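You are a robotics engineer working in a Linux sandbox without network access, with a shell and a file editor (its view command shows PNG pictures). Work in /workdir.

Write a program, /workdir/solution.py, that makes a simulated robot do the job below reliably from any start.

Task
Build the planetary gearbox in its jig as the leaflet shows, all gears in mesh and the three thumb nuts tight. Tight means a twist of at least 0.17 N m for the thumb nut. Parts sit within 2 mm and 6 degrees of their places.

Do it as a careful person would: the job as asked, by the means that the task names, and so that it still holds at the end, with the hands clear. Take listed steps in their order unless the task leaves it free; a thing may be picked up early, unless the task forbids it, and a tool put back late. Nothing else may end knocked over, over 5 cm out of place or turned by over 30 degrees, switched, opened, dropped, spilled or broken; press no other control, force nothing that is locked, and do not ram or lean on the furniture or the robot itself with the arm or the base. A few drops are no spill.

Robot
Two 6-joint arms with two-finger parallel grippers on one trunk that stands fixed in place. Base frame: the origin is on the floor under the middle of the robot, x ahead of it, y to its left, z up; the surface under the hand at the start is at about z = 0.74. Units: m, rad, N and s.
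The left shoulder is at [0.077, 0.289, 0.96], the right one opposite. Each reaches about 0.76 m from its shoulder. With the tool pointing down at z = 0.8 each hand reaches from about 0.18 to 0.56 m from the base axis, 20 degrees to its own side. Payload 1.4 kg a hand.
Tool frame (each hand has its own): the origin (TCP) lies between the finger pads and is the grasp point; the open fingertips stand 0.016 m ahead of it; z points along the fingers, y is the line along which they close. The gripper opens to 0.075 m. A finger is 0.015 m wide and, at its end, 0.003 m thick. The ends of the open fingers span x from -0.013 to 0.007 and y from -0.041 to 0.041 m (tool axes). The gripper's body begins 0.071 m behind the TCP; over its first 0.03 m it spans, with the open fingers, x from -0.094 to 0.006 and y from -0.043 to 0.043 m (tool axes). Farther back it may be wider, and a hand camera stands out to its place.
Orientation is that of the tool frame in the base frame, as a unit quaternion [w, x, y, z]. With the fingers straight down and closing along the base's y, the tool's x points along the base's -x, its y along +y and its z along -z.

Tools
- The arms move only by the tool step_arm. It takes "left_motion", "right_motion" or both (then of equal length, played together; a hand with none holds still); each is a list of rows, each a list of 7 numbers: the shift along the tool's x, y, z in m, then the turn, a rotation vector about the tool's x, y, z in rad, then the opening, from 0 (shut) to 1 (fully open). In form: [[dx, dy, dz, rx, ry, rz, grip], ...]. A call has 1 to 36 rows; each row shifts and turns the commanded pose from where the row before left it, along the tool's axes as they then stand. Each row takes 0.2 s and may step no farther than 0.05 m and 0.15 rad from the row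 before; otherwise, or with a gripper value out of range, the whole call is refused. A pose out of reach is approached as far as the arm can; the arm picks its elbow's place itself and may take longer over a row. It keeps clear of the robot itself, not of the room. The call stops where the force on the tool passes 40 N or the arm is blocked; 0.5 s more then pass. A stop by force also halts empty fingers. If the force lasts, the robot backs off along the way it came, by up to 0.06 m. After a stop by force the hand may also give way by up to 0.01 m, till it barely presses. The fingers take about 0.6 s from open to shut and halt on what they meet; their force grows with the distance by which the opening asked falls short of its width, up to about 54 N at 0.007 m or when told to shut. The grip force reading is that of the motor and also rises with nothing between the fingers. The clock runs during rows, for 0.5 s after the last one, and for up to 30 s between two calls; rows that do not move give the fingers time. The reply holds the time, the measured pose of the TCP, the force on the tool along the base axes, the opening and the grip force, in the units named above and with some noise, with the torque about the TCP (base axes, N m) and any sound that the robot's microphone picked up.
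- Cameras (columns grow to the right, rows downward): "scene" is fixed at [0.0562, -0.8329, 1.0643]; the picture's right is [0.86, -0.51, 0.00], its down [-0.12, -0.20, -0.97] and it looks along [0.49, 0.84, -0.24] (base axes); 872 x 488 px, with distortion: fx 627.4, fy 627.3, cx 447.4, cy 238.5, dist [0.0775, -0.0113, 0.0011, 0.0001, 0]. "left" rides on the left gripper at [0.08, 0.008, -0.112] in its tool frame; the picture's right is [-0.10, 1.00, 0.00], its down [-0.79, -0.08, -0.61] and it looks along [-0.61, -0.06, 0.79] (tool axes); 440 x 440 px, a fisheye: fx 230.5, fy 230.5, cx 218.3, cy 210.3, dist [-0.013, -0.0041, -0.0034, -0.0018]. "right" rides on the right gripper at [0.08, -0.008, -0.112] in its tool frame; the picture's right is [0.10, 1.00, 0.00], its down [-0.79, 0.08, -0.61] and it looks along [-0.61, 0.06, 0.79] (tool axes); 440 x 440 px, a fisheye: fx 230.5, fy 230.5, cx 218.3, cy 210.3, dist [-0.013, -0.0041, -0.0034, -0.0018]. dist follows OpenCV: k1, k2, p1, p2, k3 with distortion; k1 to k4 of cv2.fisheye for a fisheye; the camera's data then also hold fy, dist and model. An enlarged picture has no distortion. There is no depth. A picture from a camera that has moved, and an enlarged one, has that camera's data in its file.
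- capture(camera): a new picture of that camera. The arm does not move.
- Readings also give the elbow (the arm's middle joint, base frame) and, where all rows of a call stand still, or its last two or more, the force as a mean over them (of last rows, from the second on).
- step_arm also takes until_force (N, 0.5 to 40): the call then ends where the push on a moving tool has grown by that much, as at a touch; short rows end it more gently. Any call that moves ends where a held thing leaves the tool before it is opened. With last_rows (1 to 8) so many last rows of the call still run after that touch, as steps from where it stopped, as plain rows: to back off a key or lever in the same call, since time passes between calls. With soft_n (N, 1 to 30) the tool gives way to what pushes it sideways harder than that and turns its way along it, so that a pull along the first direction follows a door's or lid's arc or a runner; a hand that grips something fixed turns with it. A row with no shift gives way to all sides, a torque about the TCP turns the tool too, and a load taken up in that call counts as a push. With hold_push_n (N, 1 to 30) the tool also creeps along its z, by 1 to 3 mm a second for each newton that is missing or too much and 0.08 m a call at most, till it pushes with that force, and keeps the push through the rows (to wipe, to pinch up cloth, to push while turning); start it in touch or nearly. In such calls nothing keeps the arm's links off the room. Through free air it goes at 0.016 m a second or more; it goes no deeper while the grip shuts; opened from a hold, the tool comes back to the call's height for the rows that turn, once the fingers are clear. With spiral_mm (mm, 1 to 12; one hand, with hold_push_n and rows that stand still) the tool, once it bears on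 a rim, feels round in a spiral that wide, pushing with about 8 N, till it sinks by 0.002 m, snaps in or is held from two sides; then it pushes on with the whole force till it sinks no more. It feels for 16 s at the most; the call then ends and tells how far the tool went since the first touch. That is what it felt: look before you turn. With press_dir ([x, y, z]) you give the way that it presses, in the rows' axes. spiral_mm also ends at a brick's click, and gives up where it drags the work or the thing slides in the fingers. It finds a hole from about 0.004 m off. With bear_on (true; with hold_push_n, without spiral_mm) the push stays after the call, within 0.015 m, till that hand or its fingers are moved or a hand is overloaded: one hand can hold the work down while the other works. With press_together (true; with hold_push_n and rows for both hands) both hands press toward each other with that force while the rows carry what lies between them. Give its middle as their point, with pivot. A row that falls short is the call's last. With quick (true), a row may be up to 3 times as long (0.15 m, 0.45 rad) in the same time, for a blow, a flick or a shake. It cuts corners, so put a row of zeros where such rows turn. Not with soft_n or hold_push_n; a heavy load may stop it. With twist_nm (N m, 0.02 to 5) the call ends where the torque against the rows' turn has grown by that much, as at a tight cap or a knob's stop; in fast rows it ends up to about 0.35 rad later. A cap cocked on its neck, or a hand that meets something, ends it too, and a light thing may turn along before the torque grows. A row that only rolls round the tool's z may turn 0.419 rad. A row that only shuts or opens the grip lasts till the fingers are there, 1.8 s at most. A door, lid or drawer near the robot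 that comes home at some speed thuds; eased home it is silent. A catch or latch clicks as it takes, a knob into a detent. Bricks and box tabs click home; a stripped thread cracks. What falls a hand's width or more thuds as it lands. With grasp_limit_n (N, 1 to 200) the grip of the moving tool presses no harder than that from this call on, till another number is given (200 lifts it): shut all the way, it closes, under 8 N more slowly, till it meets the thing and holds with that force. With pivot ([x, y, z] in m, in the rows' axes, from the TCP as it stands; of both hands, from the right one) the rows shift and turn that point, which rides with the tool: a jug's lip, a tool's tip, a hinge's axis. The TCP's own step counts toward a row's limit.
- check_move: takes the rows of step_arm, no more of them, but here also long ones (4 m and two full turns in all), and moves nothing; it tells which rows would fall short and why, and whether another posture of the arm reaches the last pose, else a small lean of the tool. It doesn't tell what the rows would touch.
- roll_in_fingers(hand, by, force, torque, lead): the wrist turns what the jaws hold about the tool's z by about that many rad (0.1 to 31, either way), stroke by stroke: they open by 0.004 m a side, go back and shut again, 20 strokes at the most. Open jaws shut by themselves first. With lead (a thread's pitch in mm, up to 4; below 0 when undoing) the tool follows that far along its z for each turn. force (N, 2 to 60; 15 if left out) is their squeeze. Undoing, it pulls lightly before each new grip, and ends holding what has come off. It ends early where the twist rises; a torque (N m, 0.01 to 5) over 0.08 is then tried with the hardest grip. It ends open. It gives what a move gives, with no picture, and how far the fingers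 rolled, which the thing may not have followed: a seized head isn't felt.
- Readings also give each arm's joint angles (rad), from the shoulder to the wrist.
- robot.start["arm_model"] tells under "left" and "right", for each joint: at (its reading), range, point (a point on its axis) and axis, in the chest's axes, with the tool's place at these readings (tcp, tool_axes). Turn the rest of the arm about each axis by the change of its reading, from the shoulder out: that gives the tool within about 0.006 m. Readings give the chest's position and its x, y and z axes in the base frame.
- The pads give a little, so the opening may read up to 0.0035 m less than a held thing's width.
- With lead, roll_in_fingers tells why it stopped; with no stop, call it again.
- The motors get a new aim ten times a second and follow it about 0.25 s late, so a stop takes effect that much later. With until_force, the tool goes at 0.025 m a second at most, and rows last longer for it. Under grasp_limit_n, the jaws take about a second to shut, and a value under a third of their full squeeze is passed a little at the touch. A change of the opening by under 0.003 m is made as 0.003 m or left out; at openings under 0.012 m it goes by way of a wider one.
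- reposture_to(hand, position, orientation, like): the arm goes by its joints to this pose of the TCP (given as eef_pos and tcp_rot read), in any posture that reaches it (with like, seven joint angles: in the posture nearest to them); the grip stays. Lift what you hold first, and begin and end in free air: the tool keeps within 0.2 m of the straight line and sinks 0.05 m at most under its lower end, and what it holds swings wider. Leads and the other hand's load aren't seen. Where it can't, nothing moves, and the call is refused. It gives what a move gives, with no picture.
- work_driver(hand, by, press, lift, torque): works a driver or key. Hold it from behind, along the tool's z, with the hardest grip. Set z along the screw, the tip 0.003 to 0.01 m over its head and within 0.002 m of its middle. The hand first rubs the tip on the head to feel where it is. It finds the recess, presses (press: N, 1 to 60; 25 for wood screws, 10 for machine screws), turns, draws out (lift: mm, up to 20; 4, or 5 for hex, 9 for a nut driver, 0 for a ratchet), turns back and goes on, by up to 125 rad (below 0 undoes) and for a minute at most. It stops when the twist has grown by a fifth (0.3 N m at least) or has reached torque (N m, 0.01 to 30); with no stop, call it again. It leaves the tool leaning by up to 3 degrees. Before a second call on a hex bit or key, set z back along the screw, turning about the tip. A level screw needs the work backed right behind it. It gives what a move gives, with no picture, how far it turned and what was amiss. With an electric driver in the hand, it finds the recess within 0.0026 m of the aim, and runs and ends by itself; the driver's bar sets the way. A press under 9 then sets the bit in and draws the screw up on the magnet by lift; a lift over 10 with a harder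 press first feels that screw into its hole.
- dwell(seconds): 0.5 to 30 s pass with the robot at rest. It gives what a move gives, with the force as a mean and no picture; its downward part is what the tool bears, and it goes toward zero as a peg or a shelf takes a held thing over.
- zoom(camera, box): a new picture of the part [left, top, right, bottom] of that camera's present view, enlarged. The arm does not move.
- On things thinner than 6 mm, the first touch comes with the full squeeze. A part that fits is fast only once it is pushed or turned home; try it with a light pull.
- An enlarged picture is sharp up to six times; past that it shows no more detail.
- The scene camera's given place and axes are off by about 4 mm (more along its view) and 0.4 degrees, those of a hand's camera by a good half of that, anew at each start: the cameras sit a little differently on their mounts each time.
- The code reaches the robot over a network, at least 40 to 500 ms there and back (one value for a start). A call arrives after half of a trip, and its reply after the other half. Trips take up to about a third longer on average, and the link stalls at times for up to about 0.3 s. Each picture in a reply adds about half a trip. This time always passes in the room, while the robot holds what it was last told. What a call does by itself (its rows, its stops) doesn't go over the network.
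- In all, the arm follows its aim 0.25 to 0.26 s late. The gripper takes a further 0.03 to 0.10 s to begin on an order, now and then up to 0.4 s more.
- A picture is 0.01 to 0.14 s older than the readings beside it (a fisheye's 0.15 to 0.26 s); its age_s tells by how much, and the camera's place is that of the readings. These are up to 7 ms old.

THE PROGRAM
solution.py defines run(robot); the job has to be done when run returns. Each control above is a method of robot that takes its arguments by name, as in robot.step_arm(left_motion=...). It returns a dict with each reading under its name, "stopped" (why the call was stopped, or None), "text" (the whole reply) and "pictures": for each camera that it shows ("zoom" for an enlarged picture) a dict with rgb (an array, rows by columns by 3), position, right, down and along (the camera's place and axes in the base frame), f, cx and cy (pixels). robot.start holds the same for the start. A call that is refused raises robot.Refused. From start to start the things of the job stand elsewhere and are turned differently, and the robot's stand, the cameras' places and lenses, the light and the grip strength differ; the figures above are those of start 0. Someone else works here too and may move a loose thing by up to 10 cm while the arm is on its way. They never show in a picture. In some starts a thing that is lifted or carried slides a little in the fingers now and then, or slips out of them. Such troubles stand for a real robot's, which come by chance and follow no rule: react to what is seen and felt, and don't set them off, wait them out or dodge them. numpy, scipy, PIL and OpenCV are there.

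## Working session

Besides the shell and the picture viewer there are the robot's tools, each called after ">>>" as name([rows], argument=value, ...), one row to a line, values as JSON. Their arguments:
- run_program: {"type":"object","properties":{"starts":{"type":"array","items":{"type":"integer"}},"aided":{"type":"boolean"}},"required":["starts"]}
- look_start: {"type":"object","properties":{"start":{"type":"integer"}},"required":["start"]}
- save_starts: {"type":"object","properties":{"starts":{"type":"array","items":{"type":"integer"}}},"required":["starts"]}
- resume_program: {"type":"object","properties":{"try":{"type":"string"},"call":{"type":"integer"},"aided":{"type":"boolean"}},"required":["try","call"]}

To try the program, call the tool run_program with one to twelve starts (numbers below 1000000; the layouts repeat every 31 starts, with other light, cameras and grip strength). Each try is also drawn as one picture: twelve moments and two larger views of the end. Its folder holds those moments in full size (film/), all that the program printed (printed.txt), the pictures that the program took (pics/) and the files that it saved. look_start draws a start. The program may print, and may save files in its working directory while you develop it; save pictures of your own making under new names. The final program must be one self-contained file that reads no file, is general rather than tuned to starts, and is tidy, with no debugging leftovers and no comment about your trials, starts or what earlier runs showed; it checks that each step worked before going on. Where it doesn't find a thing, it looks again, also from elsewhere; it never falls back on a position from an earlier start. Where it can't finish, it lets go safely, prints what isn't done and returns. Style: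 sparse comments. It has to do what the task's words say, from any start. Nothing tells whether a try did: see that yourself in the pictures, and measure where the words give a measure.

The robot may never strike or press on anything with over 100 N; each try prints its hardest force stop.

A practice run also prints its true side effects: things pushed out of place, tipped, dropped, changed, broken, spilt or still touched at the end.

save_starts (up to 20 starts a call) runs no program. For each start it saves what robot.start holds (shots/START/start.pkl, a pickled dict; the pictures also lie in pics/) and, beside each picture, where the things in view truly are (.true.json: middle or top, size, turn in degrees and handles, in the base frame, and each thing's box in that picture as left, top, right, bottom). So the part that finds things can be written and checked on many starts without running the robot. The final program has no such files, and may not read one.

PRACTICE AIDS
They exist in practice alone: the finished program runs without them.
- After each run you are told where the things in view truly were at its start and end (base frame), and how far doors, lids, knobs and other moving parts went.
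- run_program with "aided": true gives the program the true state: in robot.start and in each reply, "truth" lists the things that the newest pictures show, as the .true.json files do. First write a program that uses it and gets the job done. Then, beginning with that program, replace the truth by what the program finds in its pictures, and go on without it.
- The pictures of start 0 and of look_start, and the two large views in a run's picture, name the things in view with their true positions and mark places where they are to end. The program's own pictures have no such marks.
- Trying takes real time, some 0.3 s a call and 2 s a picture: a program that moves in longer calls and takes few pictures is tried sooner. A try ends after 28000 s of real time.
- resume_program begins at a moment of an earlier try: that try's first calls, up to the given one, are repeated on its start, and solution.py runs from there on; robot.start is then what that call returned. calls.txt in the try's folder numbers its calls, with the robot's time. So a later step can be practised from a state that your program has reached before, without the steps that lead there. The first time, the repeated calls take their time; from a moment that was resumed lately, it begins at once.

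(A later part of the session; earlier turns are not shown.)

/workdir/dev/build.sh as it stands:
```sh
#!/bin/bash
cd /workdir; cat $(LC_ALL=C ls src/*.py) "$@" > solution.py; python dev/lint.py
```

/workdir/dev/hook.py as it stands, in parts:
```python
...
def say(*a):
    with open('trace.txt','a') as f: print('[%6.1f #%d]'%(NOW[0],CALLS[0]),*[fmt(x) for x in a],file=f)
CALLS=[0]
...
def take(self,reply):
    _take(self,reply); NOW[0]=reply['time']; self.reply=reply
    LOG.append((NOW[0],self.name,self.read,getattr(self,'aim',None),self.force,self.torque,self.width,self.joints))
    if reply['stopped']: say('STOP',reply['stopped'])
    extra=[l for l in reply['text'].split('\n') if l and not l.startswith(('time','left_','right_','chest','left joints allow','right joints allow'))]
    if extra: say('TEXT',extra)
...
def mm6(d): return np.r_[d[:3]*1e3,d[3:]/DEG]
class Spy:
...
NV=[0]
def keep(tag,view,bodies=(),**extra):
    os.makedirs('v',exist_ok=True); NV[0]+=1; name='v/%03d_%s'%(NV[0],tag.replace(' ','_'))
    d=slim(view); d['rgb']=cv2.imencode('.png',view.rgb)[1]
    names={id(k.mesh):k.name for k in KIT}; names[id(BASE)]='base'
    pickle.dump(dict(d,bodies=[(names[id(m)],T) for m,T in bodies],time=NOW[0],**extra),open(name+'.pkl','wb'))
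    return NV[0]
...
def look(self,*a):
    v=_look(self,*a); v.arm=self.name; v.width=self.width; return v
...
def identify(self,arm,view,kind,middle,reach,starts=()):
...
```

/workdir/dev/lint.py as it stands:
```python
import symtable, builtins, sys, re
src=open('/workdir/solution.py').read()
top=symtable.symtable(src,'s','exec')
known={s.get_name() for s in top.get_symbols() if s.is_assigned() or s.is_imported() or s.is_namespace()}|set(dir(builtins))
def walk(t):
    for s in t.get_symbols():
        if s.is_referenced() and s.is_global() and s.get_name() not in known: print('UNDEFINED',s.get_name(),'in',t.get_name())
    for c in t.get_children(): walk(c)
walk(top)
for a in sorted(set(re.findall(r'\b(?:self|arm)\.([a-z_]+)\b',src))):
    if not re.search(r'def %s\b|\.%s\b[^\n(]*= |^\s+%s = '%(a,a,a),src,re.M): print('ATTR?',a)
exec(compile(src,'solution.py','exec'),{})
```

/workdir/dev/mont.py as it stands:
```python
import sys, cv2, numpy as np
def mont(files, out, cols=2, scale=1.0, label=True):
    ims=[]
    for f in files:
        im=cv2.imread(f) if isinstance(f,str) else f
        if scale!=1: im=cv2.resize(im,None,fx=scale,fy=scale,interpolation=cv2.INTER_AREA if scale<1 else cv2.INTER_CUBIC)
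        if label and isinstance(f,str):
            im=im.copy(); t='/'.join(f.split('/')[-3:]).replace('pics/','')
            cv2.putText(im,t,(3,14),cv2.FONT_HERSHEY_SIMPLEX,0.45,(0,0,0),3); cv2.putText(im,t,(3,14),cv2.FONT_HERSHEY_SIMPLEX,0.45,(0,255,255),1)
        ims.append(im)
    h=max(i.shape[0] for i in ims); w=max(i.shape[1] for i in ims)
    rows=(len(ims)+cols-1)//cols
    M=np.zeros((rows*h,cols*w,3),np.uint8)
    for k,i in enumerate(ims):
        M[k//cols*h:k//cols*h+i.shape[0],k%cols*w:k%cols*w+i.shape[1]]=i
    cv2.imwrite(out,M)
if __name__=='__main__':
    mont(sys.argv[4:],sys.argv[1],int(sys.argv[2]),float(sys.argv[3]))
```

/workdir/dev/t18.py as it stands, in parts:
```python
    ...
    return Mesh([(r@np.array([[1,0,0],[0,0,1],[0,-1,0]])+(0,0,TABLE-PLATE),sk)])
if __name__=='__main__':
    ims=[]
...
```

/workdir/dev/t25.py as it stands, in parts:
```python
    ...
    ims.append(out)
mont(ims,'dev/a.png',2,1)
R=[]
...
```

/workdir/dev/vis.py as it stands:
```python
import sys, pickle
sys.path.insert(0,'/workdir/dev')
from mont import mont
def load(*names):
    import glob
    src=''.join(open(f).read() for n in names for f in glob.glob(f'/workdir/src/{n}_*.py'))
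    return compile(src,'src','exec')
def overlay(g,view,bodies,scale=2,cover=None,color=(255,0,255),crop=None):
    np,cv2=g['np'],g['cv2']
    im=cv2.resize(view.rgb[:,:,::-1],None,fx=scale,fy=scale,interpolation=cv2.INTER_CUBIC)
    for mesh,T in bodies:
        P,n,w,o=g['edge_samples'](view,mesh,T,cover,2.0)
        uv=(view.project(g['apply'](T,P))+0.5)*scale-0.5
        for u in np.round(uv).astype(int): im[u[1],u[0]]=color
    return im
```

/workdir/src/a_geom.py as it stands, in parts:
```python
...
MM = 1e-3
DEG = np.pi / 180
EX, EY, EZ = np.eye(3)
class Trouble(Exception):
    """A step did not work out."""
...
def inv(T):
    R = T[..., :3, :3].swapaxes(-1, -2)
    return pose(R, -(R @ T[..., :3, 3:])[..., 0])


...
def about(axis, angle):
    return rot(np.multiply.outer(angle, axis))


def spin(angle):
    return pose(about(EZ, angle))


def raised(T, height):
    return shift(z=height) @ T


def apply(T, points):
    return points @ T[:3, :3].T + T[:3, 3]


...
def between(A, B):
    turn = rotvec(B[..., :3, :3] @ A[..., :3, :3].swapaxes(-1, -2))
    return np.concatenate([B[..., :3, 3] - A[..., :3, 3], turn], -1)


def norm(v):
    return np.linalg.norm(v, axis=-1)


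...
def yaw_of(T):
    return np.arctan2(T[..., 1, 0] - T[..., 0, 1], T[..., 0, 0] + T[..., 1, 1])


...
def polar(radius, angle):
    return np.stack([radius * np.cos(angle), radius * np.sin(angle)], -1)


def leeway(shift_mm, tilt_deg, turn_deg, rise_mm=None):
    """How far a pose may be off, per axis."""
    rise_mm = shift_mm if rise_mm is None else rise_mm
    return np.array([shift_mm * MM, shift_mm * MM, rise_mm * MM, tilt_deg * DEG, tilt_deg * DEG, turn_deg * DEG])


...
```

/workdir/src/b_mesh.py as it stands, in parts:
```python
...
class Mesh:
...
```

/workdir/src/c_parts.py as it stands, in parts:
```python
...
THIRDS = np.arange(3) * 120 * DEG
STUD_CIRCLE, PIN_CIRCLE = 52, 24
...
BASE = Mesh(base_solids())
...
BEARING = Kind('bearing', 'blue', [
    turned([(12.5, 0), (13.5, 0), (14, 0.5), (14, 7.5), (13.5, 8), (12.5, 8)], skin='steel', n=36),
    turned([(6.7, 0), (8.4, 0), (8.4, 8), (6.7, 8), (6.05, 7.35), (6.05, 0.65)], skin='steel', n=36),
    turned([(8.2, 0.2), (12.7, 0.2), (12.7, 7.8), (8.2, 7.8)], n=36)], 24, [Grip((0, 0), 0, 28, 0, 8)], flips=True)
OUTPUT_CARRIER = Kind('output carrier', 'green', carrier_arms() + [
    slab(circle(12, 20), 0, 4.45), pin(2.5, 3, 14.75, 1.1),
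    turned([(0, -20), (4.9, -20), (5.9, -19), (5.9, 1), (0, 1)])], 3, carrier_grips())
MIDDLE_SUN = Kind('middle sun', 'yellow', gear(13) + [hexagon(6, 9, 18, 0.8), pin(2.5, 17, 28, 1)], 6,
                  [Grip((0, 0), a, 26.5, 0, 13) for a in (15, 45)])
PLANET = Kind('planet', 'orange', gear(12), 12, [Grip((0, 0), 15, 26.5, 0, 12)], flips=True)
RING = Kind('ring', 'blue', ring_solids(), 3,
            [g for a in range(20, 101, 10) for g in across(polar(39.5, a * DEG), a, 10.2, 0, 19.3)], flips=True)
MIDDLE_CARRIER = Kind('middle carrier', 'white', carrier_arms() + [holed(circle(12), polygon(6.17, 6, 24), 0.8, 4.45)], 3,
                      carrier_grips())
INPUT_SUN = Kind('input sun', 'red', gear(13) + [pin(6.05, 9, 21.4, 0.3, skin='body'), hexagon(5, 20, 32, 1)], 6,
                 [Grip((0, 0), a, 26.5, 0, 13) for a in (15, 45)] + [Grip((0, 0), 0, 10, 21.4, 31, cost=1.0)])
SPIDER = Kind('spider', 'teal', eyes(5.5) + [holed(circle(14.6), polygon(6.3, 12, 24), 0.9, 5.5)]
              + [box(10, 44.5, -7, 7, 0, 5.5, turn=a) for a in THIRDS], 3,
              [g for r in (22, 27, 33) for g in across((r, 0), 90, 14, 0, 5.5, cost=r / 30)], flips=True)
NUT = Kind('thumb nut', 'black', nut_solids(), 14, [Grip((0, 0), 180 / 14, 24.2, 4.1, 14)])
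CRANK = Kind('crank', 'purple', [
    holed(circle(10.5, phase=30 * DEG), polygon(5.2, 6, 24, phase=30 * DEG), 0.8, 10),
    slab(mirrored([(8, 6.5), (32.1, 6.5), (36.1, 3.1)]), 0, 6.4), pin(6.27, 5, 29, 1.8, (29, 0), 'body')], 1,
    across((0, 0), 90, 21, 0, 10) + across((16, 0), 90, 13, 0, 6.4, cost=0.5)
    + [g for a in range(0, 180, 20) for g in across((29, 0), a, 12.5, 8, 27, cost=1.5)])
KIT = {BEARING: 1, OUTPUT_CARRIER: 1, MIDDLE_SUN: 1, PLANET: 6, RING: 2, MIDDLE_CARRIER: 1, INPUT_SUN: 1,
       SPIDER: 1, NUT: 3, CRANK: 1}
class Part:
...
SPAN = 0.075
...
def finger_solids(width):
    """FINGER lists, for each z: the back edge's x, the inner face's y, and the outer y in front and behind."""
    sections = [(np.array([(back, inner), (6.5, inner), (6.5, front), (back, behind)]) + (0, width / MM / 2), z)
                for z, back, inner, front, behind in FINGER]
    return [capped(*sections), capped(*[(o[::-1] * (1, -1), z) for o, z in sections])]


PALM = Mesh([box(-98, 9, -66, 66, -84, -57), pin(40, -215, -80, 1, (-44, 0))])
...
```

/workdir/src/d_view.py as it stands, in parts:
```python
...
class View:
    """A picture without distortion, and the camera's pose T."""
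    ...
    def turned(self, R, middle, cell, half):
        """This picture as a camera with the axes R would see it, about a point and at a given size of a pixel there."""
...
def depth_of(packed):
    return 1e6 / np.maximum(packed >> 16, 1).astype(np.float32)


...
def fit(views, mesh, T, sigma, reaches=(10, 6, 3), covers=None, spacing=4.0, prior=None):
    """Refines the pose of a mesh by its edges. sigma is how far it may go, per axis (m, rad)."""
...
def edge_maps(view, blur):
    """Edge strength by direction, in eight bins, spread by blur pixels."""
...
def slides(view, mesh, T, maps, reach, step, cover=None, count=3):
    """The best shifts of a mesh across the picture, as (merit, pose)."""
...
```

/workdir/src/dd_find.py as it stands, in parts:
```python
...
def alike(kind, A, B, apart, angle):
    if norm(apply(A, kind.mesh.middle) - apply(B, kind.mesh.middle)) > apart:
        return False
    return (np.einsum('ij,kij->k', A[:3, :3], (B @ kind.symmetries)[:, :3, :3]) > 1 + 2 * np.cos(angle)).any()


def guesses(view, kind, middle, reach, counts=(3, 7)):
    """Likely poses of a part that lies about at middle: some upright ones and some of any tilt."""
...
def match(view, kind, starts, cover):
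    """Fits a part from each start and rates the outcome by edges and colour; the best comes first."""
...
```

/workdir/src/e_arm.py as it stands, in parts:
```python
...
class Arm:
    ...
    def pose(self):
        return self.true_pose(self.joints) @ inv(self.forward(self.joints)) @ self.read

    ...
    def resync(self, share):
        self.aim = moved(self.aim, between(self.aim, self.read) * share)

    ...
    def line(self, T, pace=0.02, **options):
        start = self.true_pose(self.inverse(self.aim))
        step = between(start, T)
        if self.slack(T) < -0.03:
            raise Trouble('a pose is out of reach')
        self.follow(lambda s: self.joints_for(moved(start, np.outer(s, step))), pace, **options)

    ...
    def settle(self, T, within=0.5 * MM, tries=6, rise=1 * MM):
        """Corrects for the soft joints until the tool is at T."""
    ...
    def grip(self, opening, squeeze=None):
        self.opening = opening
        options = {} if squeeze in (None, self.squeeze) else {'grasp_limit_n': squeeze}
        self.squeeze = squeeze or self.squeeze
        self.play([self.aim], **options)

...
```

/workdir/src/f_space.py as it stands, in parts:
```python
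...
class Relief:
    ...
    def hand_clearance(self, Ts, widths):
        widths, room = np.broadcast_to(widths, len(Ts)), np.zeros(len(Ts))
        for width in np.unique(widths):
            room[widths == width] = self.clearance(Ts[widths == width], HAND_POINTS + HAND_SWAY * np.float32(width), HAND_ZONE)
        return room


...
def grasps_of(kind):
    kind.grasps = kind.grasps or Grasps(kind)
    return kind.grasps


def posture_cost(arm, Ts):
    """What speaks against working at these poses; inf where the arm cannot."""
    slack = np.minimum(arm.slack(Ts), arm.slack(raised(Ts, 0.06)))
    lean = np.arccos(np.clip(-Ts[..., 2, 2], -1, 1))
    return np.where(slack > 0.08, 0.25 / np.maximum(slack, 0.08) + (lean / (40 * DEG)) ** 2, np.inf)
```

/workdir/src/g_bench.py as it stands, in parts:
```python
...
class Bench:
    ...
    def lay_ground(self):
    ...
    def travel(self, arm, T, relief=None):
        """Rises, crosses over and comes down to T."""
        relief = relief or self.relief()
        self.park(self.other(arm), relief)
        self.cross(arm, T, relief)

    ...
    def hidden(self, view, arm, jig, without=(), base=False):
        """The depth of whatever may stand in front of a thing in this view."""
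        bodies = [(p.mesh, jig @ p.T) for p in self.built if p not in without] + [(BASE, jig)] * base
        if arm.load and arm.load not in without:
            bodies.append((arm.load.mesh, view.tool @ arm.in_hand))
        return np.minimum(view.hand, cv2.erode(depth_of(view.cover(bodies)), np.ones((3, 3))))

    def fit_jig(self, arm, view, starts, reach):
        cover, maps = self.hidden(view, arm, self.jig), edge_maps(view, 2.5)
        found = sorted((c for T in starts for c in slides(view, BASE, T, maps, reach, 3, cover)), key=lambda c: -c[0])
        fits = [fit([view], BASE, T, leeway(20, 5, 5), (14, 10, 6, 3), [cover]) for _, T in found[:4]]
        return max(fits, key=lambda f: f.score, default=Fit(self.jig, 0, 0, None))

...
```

```bash
cd /workdir && cat > dev/show.py <<'E'
# python dev/show.py RUN n1 n2 ... [size=400] [cols=4] [raw=1]
from vis import *
import glob
exec(load('a','b','c','d'))
M={k.name:k.mesh for k in KIT}; M['base']=BASE
def getview(run,n):
    d=pickle.load(open(glob.glob(f'{run}/v/{int(n):03d}_*.pkl')[0],'rb'))
    w=View(cv2.imdecode(d['rgb'],1),d['f'],*d['centre'],d['T']); w.tool=d['tool']
    w.hand=cv2.erode(depth_of(w.cover([(Mesh(finger_solids(d['width'])),w.tool),(PALM,w.tool)])),np.ones((7,7)))
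    return w,d
if __name__=='__main__':
    o=dict(size=400,cols=4,raw=0); ns=[]
    for a in sys.argv[2:]:
        if '=' in a: o[a.split('=')[0]]=int(a.split('=')[1])
        elif '-' in a: ns+=range(int(a.split('-')[0]),int(a.split('-')[1])+1)
        else: ns.append(int(a))
    ims=[]
    for n in ns:
        w,d=getview(sys.argv[1],n); B=[(M[m],T) for m,T in d['bodies']]
        cover=np.minimum(w.hand,depth_of(w.cover(B))+0.001)
        for b in ([[]] if o['raw']==1 else [[],B] if o['raw']==2 else [B]):
            im=overlay(globals(),w,b,o['size']/440,cover)
            cv2.putText(im,'%d t%.0f'%(n,d['time']),(2,12),0,0.45,(255,255,0),1); ims.append(im)
    mont(ims,'dev/a.png',o['cols'],1)
E
cut -c1-130 runs/012_start24/trace.txt; grep -c no runs/012_start19/trace.txt; python dev/show.py runs/012_start24 $(grep " no " runs/012_start24/trace.txt | sed 's/.* v\([0-9]*\) .*/\1/') size=200 cols=8
```

```text
[  78.0 #40] calibrated
[  81.6 #43] identify v1 spider OK edge 0.72 col 0.82 merit 0.99 tilt 0 [60.6 -285.2 -10.3] low 764.5
[  81.6 #44] identify v2 crank OK edge 0.62 col 0.89 merit 0.90 tilt 1 [-39.4 -303.4 -12.0] low 755.0
[  81.6 #45] identify v3 input sun OK edge 0.50 col 0.93 merit 0.73 tilt 112 [-178.9 -187.4 -22.9] low 741.6
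[  81.6 #46] identify v4 middle sun OK edge 0.45 col 0.88 merit 0.73 tilt 1 [-100.8 -254.4 -13.0] low 755.8
[  81.6 #47] identify v5 middle carrier no edge 0.10 col 0.47 merit 0.22 tilt 47 [-238.5 -208.3 -8.8] low 745.6
[  81.6 #48] identify v6 middle carrier no edge 0.21 col 0.23 merit 0.27 tilt 85 [-238.2 -259.3 -10.0] low 744.9
[  81.6 #49] identify v7 middle carrier OK edge 0.59 col 0.69 merit 0.83 tilt 1 [-15.0 -200.3 -4.9] low 765.2
[  81.6 #50] identify v8 thumb nut OK edge 0.54 col 0.33 merit 0.69 tilt 3 [-119.0 -369.9 -17.2] low 753.0
[  81.6 #51] identify v9 thumb nut no edge 0.29 col 0.55 merit 0.43 tilt 73 [-228.8 -229.5 -17.0] low 748.2
[  81.6 #52] identify v10 thumb nut OK edge 0.47 col 0.36 merit 0.62 tilt 2 [-1.6 -378.6 -17.2] low 753.0
[  81.6 #53] identify v11 thumb nut no edge 0.32 col 0.09 merit 0.35 tilt 80 [-97.8 -361.4 -16.4] low 748.9
[  81.6 #54] identify v12 thumb nut no edge 0.30 col 0.05 merit 0.31 tilt 86 [-142.2 -272.5 -15.9] low 749.6
[ 100.3 #57] identify v13 thumb nut no edge 0.20 col 0.02 merit 0.20 tilt 66 [39.1 -499.9 -11.5] low 753.9
[ 100.3 #58] identify v14 thumb nut no edge 0.32 col 0.63 merit 0.48 tilt 50 [67.9 -162.5 -13.6] low 753.0
[ 100.3 #59] identify v15 thumb nut no edge 0.37 col 0.38 merit 0.46 tilt 134 [111.3 -501.3 -13.5] low 751.1
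[ 100.3 #60] identify v16 thumb nut no edge 0.44 col 0.34 merit 0.53 tilt 133 [105.9 -496.7 -6.6] low 757.9
[ 100.3 #61] identify v17 thumb nut no edge 0.45 col -0.03 merit 0.44 tilt 86 [-17.8 -352.0 -19.1] low 746.4
[ 100.3 #62] identify v18 thumb nut no edge 0.49 col -0.02 merit 0.48 tilt 86 [-47.0 -352.0 -18.9] low 746.5
[ 100.3 #63] identify v19 thumb nut no edge 0.38 col 0.15 merit 0.42 tilt 100 [-54.5 -362.0 -17.4] low 747.3
[ 100.3 #64] identify v20 thumb nut no edge 0.48 col -0.15 merit 0.44 tilt 95 [14.9 -362.8 -18.6] low 746.6
[ 112.1 #67] identify v21 output carrier OK edge 0.56 col 0.89 merit 0.78 tilt 56 [108.7 -132.6 -5.9] low 753.3
[ 112.1 #68] identify v22 thumb nut no edge 0.39 col 0.58 merit 0.54 tilt 60 [68.0 -156.6 -15.6] low 750.0
[ 112.1 #69] identify v23 thumb nut no edge 0.42 col 0.32 merit 0.50 tilt 127 [104.9 -151.7 -16.6] low 747.7
[ 112.1 #70] identify v24 thumb nut no edge 0.29 col 0.37 merit 0.38 tilt 62 [23.6 -64.6 -14.1] low 751.4
[ 112.1 #71] identify v25 thumb nut no edge 0.32 col 0.04 merit 0.33 tilt 122 [67.5 -281.5 -23.5] low 740.5
[ 120.9 #74] identify v26 ring no edge 0.39 col 0.01 merit 0.39 tilt 79 [-142.2 -118.6 -34.9] low 687.0
[ 120.9 #75] identify v27 planet OK edge 0.47 col 0.65 merit 0.69 tilt 1 [-125.5 49.5 -17.1] low 754.7
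[ 120.9 #76] identify v28 bearing OK edge 0.53 col 0.95 merit 0.76 tilt 47 [-142.5 -74.7 -24.0] low 741.4
[ 120.9 #77] identify v29 thumb nut no edge 0.32 col 0.37 merit 0.42 tilt 102 [-143.8 -183.2 -16.6] low 748.2
[ 120.9 #78] identify v30 thumb nut no edge 0.28 col 0.35 merit 0.37 tilt 103 [-143.7 -249.5 -15.0] low 749.5
[ 120.9 #79] identify v31 thumb nut no edge 0.36 col 0.29 merit 0.44 tilt 102 [-143.7 -196.4 -17.6] low 747.2
[ 120.9 #80] identify v32 thumb nut OK edge 0.51 col 0.21 merit 0.63 tilt 2 [-130.5 -27.5 -14.4] low 755.9
[ 131.7 #83] identify v33 ring OK edge 0.55 col 0.80 merit 0.81 tilt 0 [67.4 149.2 -14.8] low 753.2
[ 131.7 #84] identify v34 planet OK edge 0.53 col 0.86 merit 0.75 tilt 38 [-148.8 163.6 -24.1] low 741.6
[ 131.7 #85] identify v35 planet no edge 0.42 col 0.55 merit 0.56 tilt 90 [-148.9 229.2 -20.0] low 744.7
[ 131.7 #86] identify v36 planet OK edge 0.46 col 0.46 merit 0.64 tilt 1 [-133.7 284.8 -17.0] low 754.8
[ 131.7 #87] identify v37 planet no edge 0.40 col 0.63 merit 0.56 tilt 90 [-150.0 225.4 -15.5] low 749.2
[ 139.5 #90] identify v38 ring no edge 0.30 col 0.79 merit 0.50 tilt 11 [134.5 275.0 -6.5] low 750.2
[ 149.8 #94] identify v39 ring OK edge 0.54 col 0.72 merit 0.72 tilt 12 [145.6 289.7 -16.1] low 740.3
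[ 149.8 #95] identify v40 planet OK edge 0.79 col 0.85 merit 1.06 tilt 0 [-43.9 368.0 -31.3] low 740.6
[ 154.8 #98] identify v41 planet OK edge 0.58 col 0.79 merit 0.84 tilt 1 [-107.9 338.0 -16.4] low 755.4
[ 154.8 #99] identify v42 planet OK edge 0.68 col 0.73 merit 0.87 tilt 90 [-147.5 233.3 -23.4] low 741.3
20
```

View /workdir/dev/a.png

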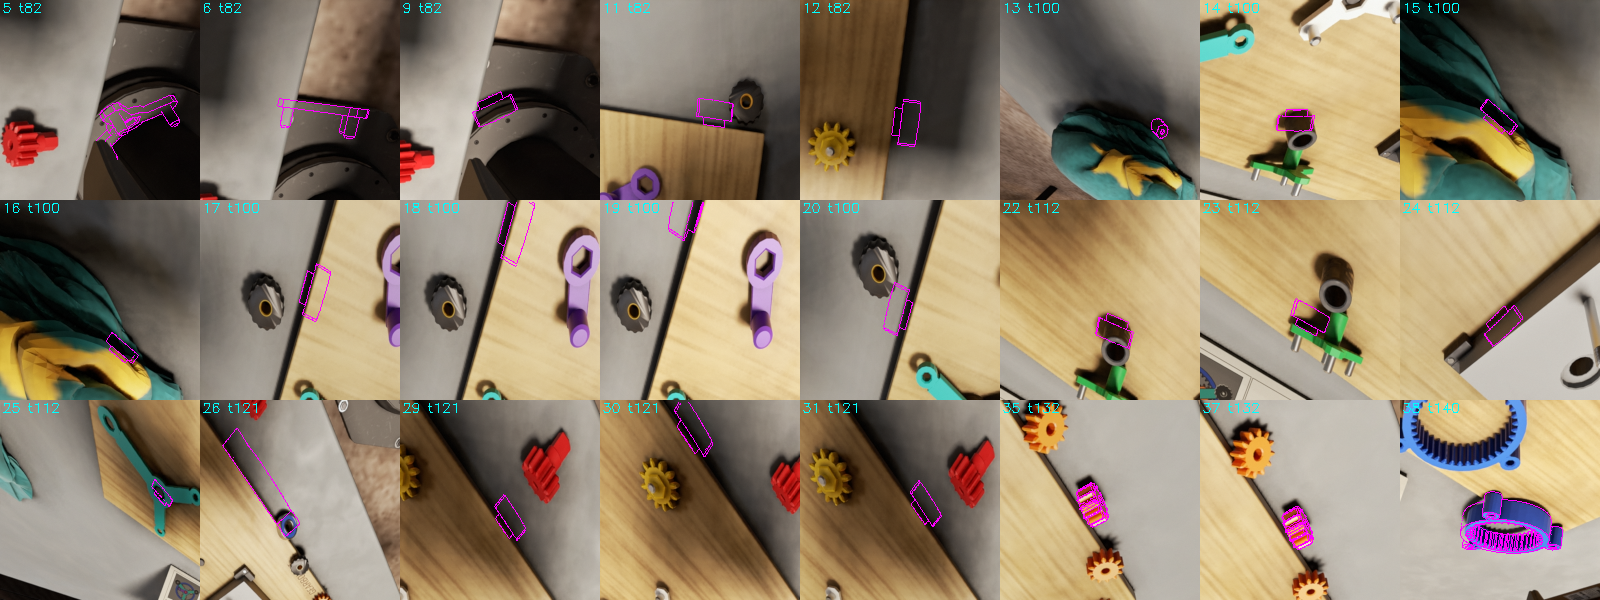

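```bash
cd /workdir && cat > src/i_handle.py <<'E'


# ---------------------------------------------------------------- picking up and setting down

PICK_GAP, RELEASE_GAP = 10 * MM, 7 * MM
SQUEEZE = 30


class Lost(Trouble):
    """A part is not where it was thought to be."""


def nearest_twin(kind, T, like):
    """Of the poses that look the same as T, the one turned most like another."""
    twins = T @ kind.symmetries
    return twins[np.argmax(np.einsum('kij,ij->k', twins[:, :3, :3], like[:3, :3]))]


class Handler(Scout):
    def pick_costs(self, arm, part, relief, gap):
        """For each way to hold a part: the cost of picking it up like that, and the tool's pose in its axes."""
        grasps = grasps_of(part.kind)
        holds = part.kind.symmetries[:, None] @ grasps.T
        Ts = part.T @ holds
        cost = posture_cost(arm, Ts) + grasps.cost
        ok = np.isfinite(cost)
        room = relief.hand_clearance(Ts[ok], np.broadcast_to(grasps.width, ok.shape)[ok] + gap)
        cost[ok] += np.where(room > 0, 1 / (1 + np.abs(room) / MM), np.inf)
        return cost.min(0), holds[cost.argmin(0), np.arange(len(grasps.T))]

    def place_costs(self, arm, Ts, widths, relief, most):
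        """The cost of letting go at these tool poses, and how far above them the hand has to stop."""
        cost, drop = 1.5 * posture_cost(arm, Ts), np.zeros(Ts.shape[:-2])
        ok = np.isfinite(cost)
        drop[ok] = np.maximum(0.3 * MM - relief.hand_clearance(Ts[ok], np.broadcast_to(widths, ok.shape)[ok] + RELEASE_GAP), 0)
        return cost + np.where(drop <= most, drop / (2.5 * MM), np.inf), drop

    def check_load(self, arm):
        """Sees how the part sits in the fingers."""
        kind, mesh = arm.load.kind, arm.load.mesh
        if arm.width < 4 * MM:
            raise Lost('the %s is not in the fingers' % kind.name)
        view = arm.look(apply(arm.pose @ arm.in_hand, mesh.middle), mesh.radius * 1.15 + 0.004)
        T = view.tool @ arm.in_hand
        starts = [T] + [S for _, S in slides(view, mesh, T, edge_maps(view, 3), 45, 3, view.hand, 2)]
        best = match(view, kind, starts, view.hand)[0]
        if best.score < 0.5:
            best = match(view, kind, [best.T] + guesses(view, kind, apply(T, mesh.middle), mesh.radius * 0.6, (0, 10)), view.hand)[0]
        if best.score < 0.33:
            raise Lost('the %s is not to be seen in the fingers' % kind.name)
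        arm.in_hand = inv(view.tool) @ nearest_twin(kind, best.T, T)
        return view, best

    def pick(self, arm, part, hold, width):
        """Takes a part with the tool at the pose hold in its axes; False if it lies otherwise than planned."""
        kind = part.kind
        arm.opening = min(width + PICK_GAP + 0.02, SPAN)
        relief = self.relief()
        T = part.T @ hold
        self.travel(arm, raised(T, 0.026 + max(0, -relief.hand_clearance(T[None], arm.opening)[0] - 0.01)), relief)
        view = arm.look(part.middle, kind.mesh.radius * 1.2 + 0.008)
        found = self.identify(arm, view, kind, part.middle, kind.mesh.radius * 0.4 + 0.004, [part.T])
        if not found:
            raise Lost('the %s is not where it was' % kind.name)
        expected, part.T = part.T, nearest_twin(kind, found.T, part.T)
        if kind is BEARING:
            part.T = part.T @ spin(-yaw_of(inv(expected) @ part.T))
        T = part.T @ hold
        if not alike(kind, part.T, expected, 0.012, 12 * DEG) or self.relief().hand_clearance(T[None], width + PICK_GAP)[0] < -1 * MM:
            return False
        arm.opening = width + PICK_GAP
        arm.line(raised(T, 0.016))
        arm.settle(raised(T, 0.016), 1 * MM, rise=2 * MM)
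        arm.line(T, 0.006)
        arm.settle(T, 1 * MM, 3)
        arm.grip(0, SQUEEZE)
        self.loose.remove(part)
        arm.load, arm.in_hand = part, inv(arm.pose) @ part.T
        arm.line(raised(arm.pose, 0.04), 0.01)
        self.check_load(arm)
        return True

    def release(self, arm, rise=0.03):
        arm.load.T = arm.pose @ arm.in_hand
        arm.load = None
        arm.grip(arm.width + RELEASE_GAP + 2 * MM)
        arm.resync(1)
        arm.line(raised(arm.pose, rise), 0.008)
E
cat > src/j_build.py <<'E'


# ---------------------------------------------------------------- the build

class Step:
    """A part to put in: its height in the jig, how far above that it first touches, and how far it may be let fall."""

    def __init__(self, kind, height, entry, drop):
        self.kind, self.height, self.entry, self.drop = kind, height * MM, entry * MM, drop * MM


STEPS = ([Step(BEARING, -6, 6, 3.5), Step(OUTPUT_CARRIER, 2, 20, 8), Step(MIDDLE_SUN, 6.45, 10.3, 4)]
         + [Step(PLANET, 6.45, 13, 6.5)] * 3
         + [Step(RING, 0, 54, 11), Step(MIDDLE_CARRIER, 19.45, 15, 1), Step(INPUT_SUN, 23.9, 10.6, 4)]
         + [Step(PLANET, 23.9, 13, 6.5)] * 3
         + [Step(RING, 19.3, 34.7, 8.5), Step(SPIDER, 38.6, 17.3, 4)]
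         + [Step(NUT, 44.1, 9.9, 12)] * 3
         + [Step(CRANK, 45.3, 10.6, 3)])


class Builder(Handler):
    def latest(self, *kinds):
        return [p for p in self.built if p.kind in kinds][-1]

    def goals(self, step):
        """All poses in the jig's axes at which the step's part belongs, with its teeth ready to mesh."""
        kind, places = step.kind, [(np.zeros(2), 0.0)]
        if kind is OUTPUT_CARRIER:
            places = [(np.zeros(2), a * DEG) for a in range(0, 120, 10)]
        elif kind in (MIDDLE_SUN, INPUT_SUN):
            places = [(np.zeros(2), 4 * yaw_of(self.latest(OUTPUT_CARRIER, MIDDLE_CARRIER).T) + a * DEG) for a in (0, 30)]
        elif kind is MIDDLE_CARRIER:
            places = [(np.zeros(2), yaw_of(self.latest(MIDDLE_SUN).T) + a * DEG) for a in (0, 60)]
        elif kind is CRANK:
            places = [(np.zeros(2), yaw_of(self.latest(INPUT_SUN).T) + a * DEG) for a in range(30, 390, 60)]
        elif kind is NUT:
            places = [(polar(STUD_CIRCLE * MM, a), 0.0) for a in THIRDS]
        elif kind is PLANET:
            carrier, sun = self.latest(OUTPUT_CARRIER, MIDDLE_CARRIER), self.latest(MIDDLE_SUN, INPUT_SUN)
            places = [(carrier.T[:2, 3] + polar(PIN_CIRCLE * MM, a), 2 * a - yaw_of(sun.T) + 15 * DEG) for a in yaw_of(carrier.T) + THIRDS]
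        poses = [pose(about(EZ, a), (*at, step.height)) for at, a in places]
        poses = [T for T in poses if not any(p.kind is kind and norm(p.T[:3, 3] - T[:3, 3]) < 0.012 for p in self.built)]
        return (np.array(poses)[:, None] @ kind.turns).reshape(-1, 4, 4)

    def plan(self, step):
        """The best part, arm and grasp for a step."""
        grasps, relief, options = grasps_of(step.kind), self.relief(), []
        Ts = (self.jig @ self.goals(step))[:, None] @ grasps.T
        for arm in self.arms:
            placing = self.place_costs(arm, Ts, grasps.width, relief, step.drop)[0].min(0)
            for part in (p for p in self.loose if p.kind is step.kind):
                picking, holds = self.pick_costs(arm, part, relief, PICK_GAP)
                cost = np.where(grasps.lifts_off, picking + placing, np.inf)
                k = np.argmin(cost)
                options.append((cost[k], arm, part, holds[k], grasps.width[k]))
        return min(options, key=lambda o: o[0])

    def choose(self, arm, step, stay=0.0):
        """The goal to take with the part as it is held, and the height above it at which to let go."""
        goals = self.goals(step)
        goals = np.concatenate([goals, goals @ step.kind.over]) if step.kind.flips else goals
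        Ts = self.jig @ goals @ inv(arm.in_hand)
        cost, drop = self.place_costs(arm, Ts, arm.width + 1.5 * MM, self.relief(), step.drop + 1.5 * MM)
        k = np.argmin(cost + stay * norm(between(Ts, arm.pose) * (40, 40, 0, 3, 3, 3)))
        if np.isinf(cost[k]):
            raise Trouble('the %s cannot be put in as it is held' % step.kind.name)
        return goals[k], drop[k]

    def observe(self, arm):
        """Sees where the jig is from the arm's present posture, and how its top parts are turned."""
        view = arm.look(apply(self.jig, EZ * 0.012), 0.085)
        found = self.fit_jig(arm, view, [self.jig], 18)
        if found.score > 0.4:
            self.jig = found.T
        return view, found

    def refit(self, arm, view, part):
        cover = self.hidden(view, arm, self.jig, [part], base=True)
        starts = [part.T] + [part.T @ spin(a * DEG) for a in (-10, 10)]
        best = max((fit([view], part.mesh, self.jig @ T, leeway(1, 2, 10, 2), (10, 6, 3), [cover]) for T in starts), key=lambda f: f.score)
        if best.score > 0.4:
            part.T = inv(self.jig) @ best.T
        return best
E
cat >> dev/hook.py <<'E'
KINDS={k.name:k for k in KIT}
def checkpoint(b,tag):
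    P=lambda L:[(p.kind.name,p.T) for p in L]
    pickle.dump(dict(jig=b.jig,loose=P(b.loose),built=P(b.built),clutter=b.clutter,arms=[(a.errors,a.seat,a.given_mount,a.lens) for a in b.arms],
        more=[(a.aim,a.opening,a.squeeze,a.load and a.load.kind.name,a.in_hand) for a in b.arms],calls=CALLS[0],start=dict(b.robot.start),nv=NV[0],extra=getattr(b,'extra',{})),open('state_%s.pkl'%tag,'wb'))
    say('CHECKPOINT',tag,CALLS[0])
def restore(robot,path,cls):
    S=pickle.load(open('/workdir/runs/'+path,'rb')); robot.start=S['start']; CALLS[0]=S['calls']
    b=cls(robot); b.jig=S['jig']; b.lay_ground(); b.clutter=S['clutter']
    b.loose=[Part(KINDS[n],T) for n,T in S['loose']]; b.built=[Part(KINDS[n],T) for n,T in S.get('built',[])]
    r=robot.dwell(seconds=0.5)
    for k,a in enumerate(b.arms):
        a.errors,a.seat,a.given_mount,a.lens=S['arms'][k]; a.take(r); a.aim=a.read; a.opening=a.width
        if 'more' in S:
            a.aim,a.opening,a.squeeze,n,a.in_hand=S['more'][k]; a.load=n and Part(KINDS[n],np.eye(4))
    return b
_check_load=Handler.check_load
def check_load(self,arm):
    before=arm.in_hand; view,best=_check_load(self,arm)
    n=keep('held '+arm.load.kind.name,view,[(arm.load.mesh,best.T)])
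    say('held v%d'%n,arm.load.kind.name,'edge',best.score,'width %.1f'%(arm.width*1e3),'change(tool axes)',mm6(between(before,arm.in_hand)),'mid',apply(arm.in_hand,arm.load.mesh.middle)*1e3)
    return view,best
Handler.check_load=check_load
_observe=Builder.observe
def observe(self,arm):
    before=self.jig; view,found=_observe(self,arm)
    n=keep('jig',view,[(BASE,found.T)]+[(p.mesh,self.jig@p.T) for p in self.built])
    say('jig v%d'%n,'edge',found.score,'n %d'%found.count,'change',mm6(between(before,found.T)))
    return view,found
Builder.observe=observe
E
cat > dev/exp6.py <<'E'
def run(robot):
    robot=Spy(robot)
    b=restore(robot,'012_start19/state.pkl',Builder)
    for i,step in enumerate(STEPS[:4]):
        for k in range(3):
            t=time.process_time(); cost,arm,part,hold,width=b.plan(step)
            say('PLAN',step.kind.name,arm.name,cost,'lean %.0f'%(np.arccos(-(part.T@hold)[2,2])/DEG),'w',width*1e3,'cpu',time.process_time()-t)
            if b.pick(arm,part,hold,width): break
        goal,drop=b.choose(arm,step)
        tool=lambda h: raised(b.jig@goal@inv(arm.in_hand),h)
        b.travel(arm,tool(step.entry+0.008))
        b.check_load(arm); b.observe(arm)
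        view=arm.look(apply(b.jig,EZ*step.height),0.045)
        for p in b.built[1:]:
            f=b.refit(arm,view,p); say('refit',p.kind.name,f.score,mm6(between(np.eye(4),p.T)))
        keep('target',view,[(p.mesh,b.jig@p.T) for p in b.built]+[(BASE,b.jig)])
        goal,drop=b.choose(arm,step,1); say('goal',mm6(between(np.eye(4),goal)),'drop',drop*1e3,'q',arm.joints)
        arm.line(tool(step.entry+0.002),0.004); say('off',mm6(between(tool(step.entry+0.002),arm.pose)))
        ok=arm.settle(tool(step.entry+0.002)); say('settle',ok,mm6(between(tool(step.entry+0.002),arm.pose)))
        b.check_load(arm); b.observe(arm)
        for h in np.linspace(step.entry,drop-0.001,int((step.entry-drop)/0.003)+2):
            arm.line(tool(h),0.003,ease=False); say('h %.1f'%(h*1e3),mm6(between(tool(h),arm.pose)),'F',arm.force,'M',arm.torque*10)
        b.check_load(arm); b.observe(arm)
        b.release(arm); part.T=goal; b.built.append(part)
        b.observe(arm); view=arm.look(apply(b.jig,goal[:3,3]),part.mesh.radius*1.2+0.005)
        f=b.refit(arm,view,part); n=keep('placed',view,[(part.mesh,f.T)]); say('PLACED v%d'%n,f.score,mm6(between(goal,part.T)))
        checkpoint(b,str(i))
    pickle.dump(LOG,open('log.pkl','wb'))
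E
dev/build.sh dev/hook.py dev/exp6.py; tail -3 runs/012_start19/calls.txt
```

```text
ATTR? reply
93 132.2 s zoom
94 132.4 s zoom
95 133.3 s zoom
```

>>> resume_program(try="012_start19", call=95)

```text
start 19: the program crashed; ended at 135 s after 1 calls; force stops 0; side effects: none; picture: runs/013_start19/film.png
truly, at the start (base frame, m): output bearing middle [0.515, -0.192, 0.758], turned -90.0 degrees; output carrier middle [0.644, -0.248, 0.772], turned 112.0 degrees; middle carrier middle [0.53, -0.277, 0.77], turned -110.0 degrees; middle sun gear middle [0.437, -0.106, 0.768], turned -28.0 degrees; input sun gear middle [0.411, -0.268, 0.77], turned 134.0 degrees; planet gear middle [0.449, 0.096, 0.76], turned 170.0 degrees; planet gear middle [0.437, 0.045, 0.76], turned -112.0 degrees; planet gear middle [0.502, 0.019, 0.76], turned -114.0 degrees; planet gear middle [0.417, 0.145, 0.76], turned 177.0 degrees; planet gear middle [0.407, 0.289, 0.746], turned -154.0 degrees; planet gear middle [0.412, 0.24, 0.76], turned 23.0 degrees; ring gear middle [0.608, 0.264, 0.764], turned -58.0 degrees; ring gear middle [0.606, 0.069, 0.764], turned -94.0 degrees; gearbox spider middle [0.613, -0.358, 0.767], turned -82.0 degrees; hand crank middle [0.52, -0.373, 0.768], turned 111.0 degrees; thumb nut middle [0.441, -0.42, 0.761], turned -62.0 degrees
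truly, at the end (base frame, m): output bearing middle [0.515, -0.192, 0.758], turned -90.0 degrees; output carrier middle [0.644, -0.248, 0.772], turned 112.0 degrees; middle carrier middle [0.53, -0.277, 0.77], turned -110.0 degrees; middle sun gear middle [0.437, -0.106, 0.768], turned -28.0 degrees; input sun gear middle [0.411, -0.268, 0.77], turned 134.0 degrees; planet gear middle [0.449, 0.096, 0.76], turned 170.0 degrees; planet gear middle [0.437, 0.045, 0.76], turned -112.0 degrees; planet gear middle [0.502, 0.019, 0.76], turned -114.0 degrees; planet gear middle [0.417, 0.145, 0.76], turned 177.0 degrees; planet gear middle [0.407, 0.289, 0.746], turned -154.0 degrees; planet gear middle [0.412, 0.24, 0.76], turned 23.0 degrees; ring gear middle [0.608, 0.264, 0.764], turned -58.0 degrees; ring gear middle [0.606, 0.069, 0.764], turned -94.0 degrees; gearbox spider middle [0.613, -0.358, 0.767], turned -82.0 degrees; hand crank middle [0.52, -0.373, 0.768], turned 111.0 degrees; thumb nut middle [0.441, -0.42, 0.761], turned -62.0 degrees
Traceback (most recent call last):
  File "solution.py", line 1511, in run
    t=time.process_time(); cost,arm,part,hold,width=b.plan(step)
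                                                    ~~~~~~^^^^^^
  File "solution.py", line 1388, in plan
    placing = self.place_costs(arm, Ts, grasps.width, relief, step.drop)[0].min(0)
              ~~~~~~~~~~~~~~~~^^^^^^^^^^^^^^^^^^^^^^^^^^^^^^^^^^^^^^^^^^
  File "solution.py", line 1283, in place_costs
    cost, drop = 1.5 * posture_cost(arm, Ts), np.zeros(Ts.shape[:-2])
                       ~~~~~~~~~~~~^^^^^^^^^
  File "solution.py", line 994, in posture_cost
    slack = np.minimum(arm.slack(Ts), arm.slack(raised(Ts, 0.06)))
                       ~~~~~~~~~^^^^
  File "solution.py", line 764, in slack
    q = self.joints_for(T)
  File "solution.py", line 760, in joints_for
    return self.inverse(inv(self.foot(self.errors)) @ T) - self.errors[:6]
           ~~~~~~~~~~~~^^^^^^^^^^^^^^^^^^^^^^^^^^^^^^^^^
  File "solution.py", line 743, in inverse
    M = about(EZ, -heading) @ T[..., :3, :3]
        ~~~~~^^^^^^^^^^^^^^
  File "solution.py", line 43, in about
    return rot(np.multiply.outer(angle, axis))
  File "solution.py", line 20, in rot
    return Rotation.from_rotvec(np.array(v, float)).as_matrix()
           ~~~~~~~~~~~~~~~~~~~~^^^^^^^^^^^^^^^^^^^^
  File "scipy/spatial/transform/_rotation.pyx", line 1280, in scipy.spatial.transform._rotation.Rotation.from_rotvec
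ValueError: Expected `rot_vec` to have shape (3,) or (N, 3), got (24, 79, 3)
```

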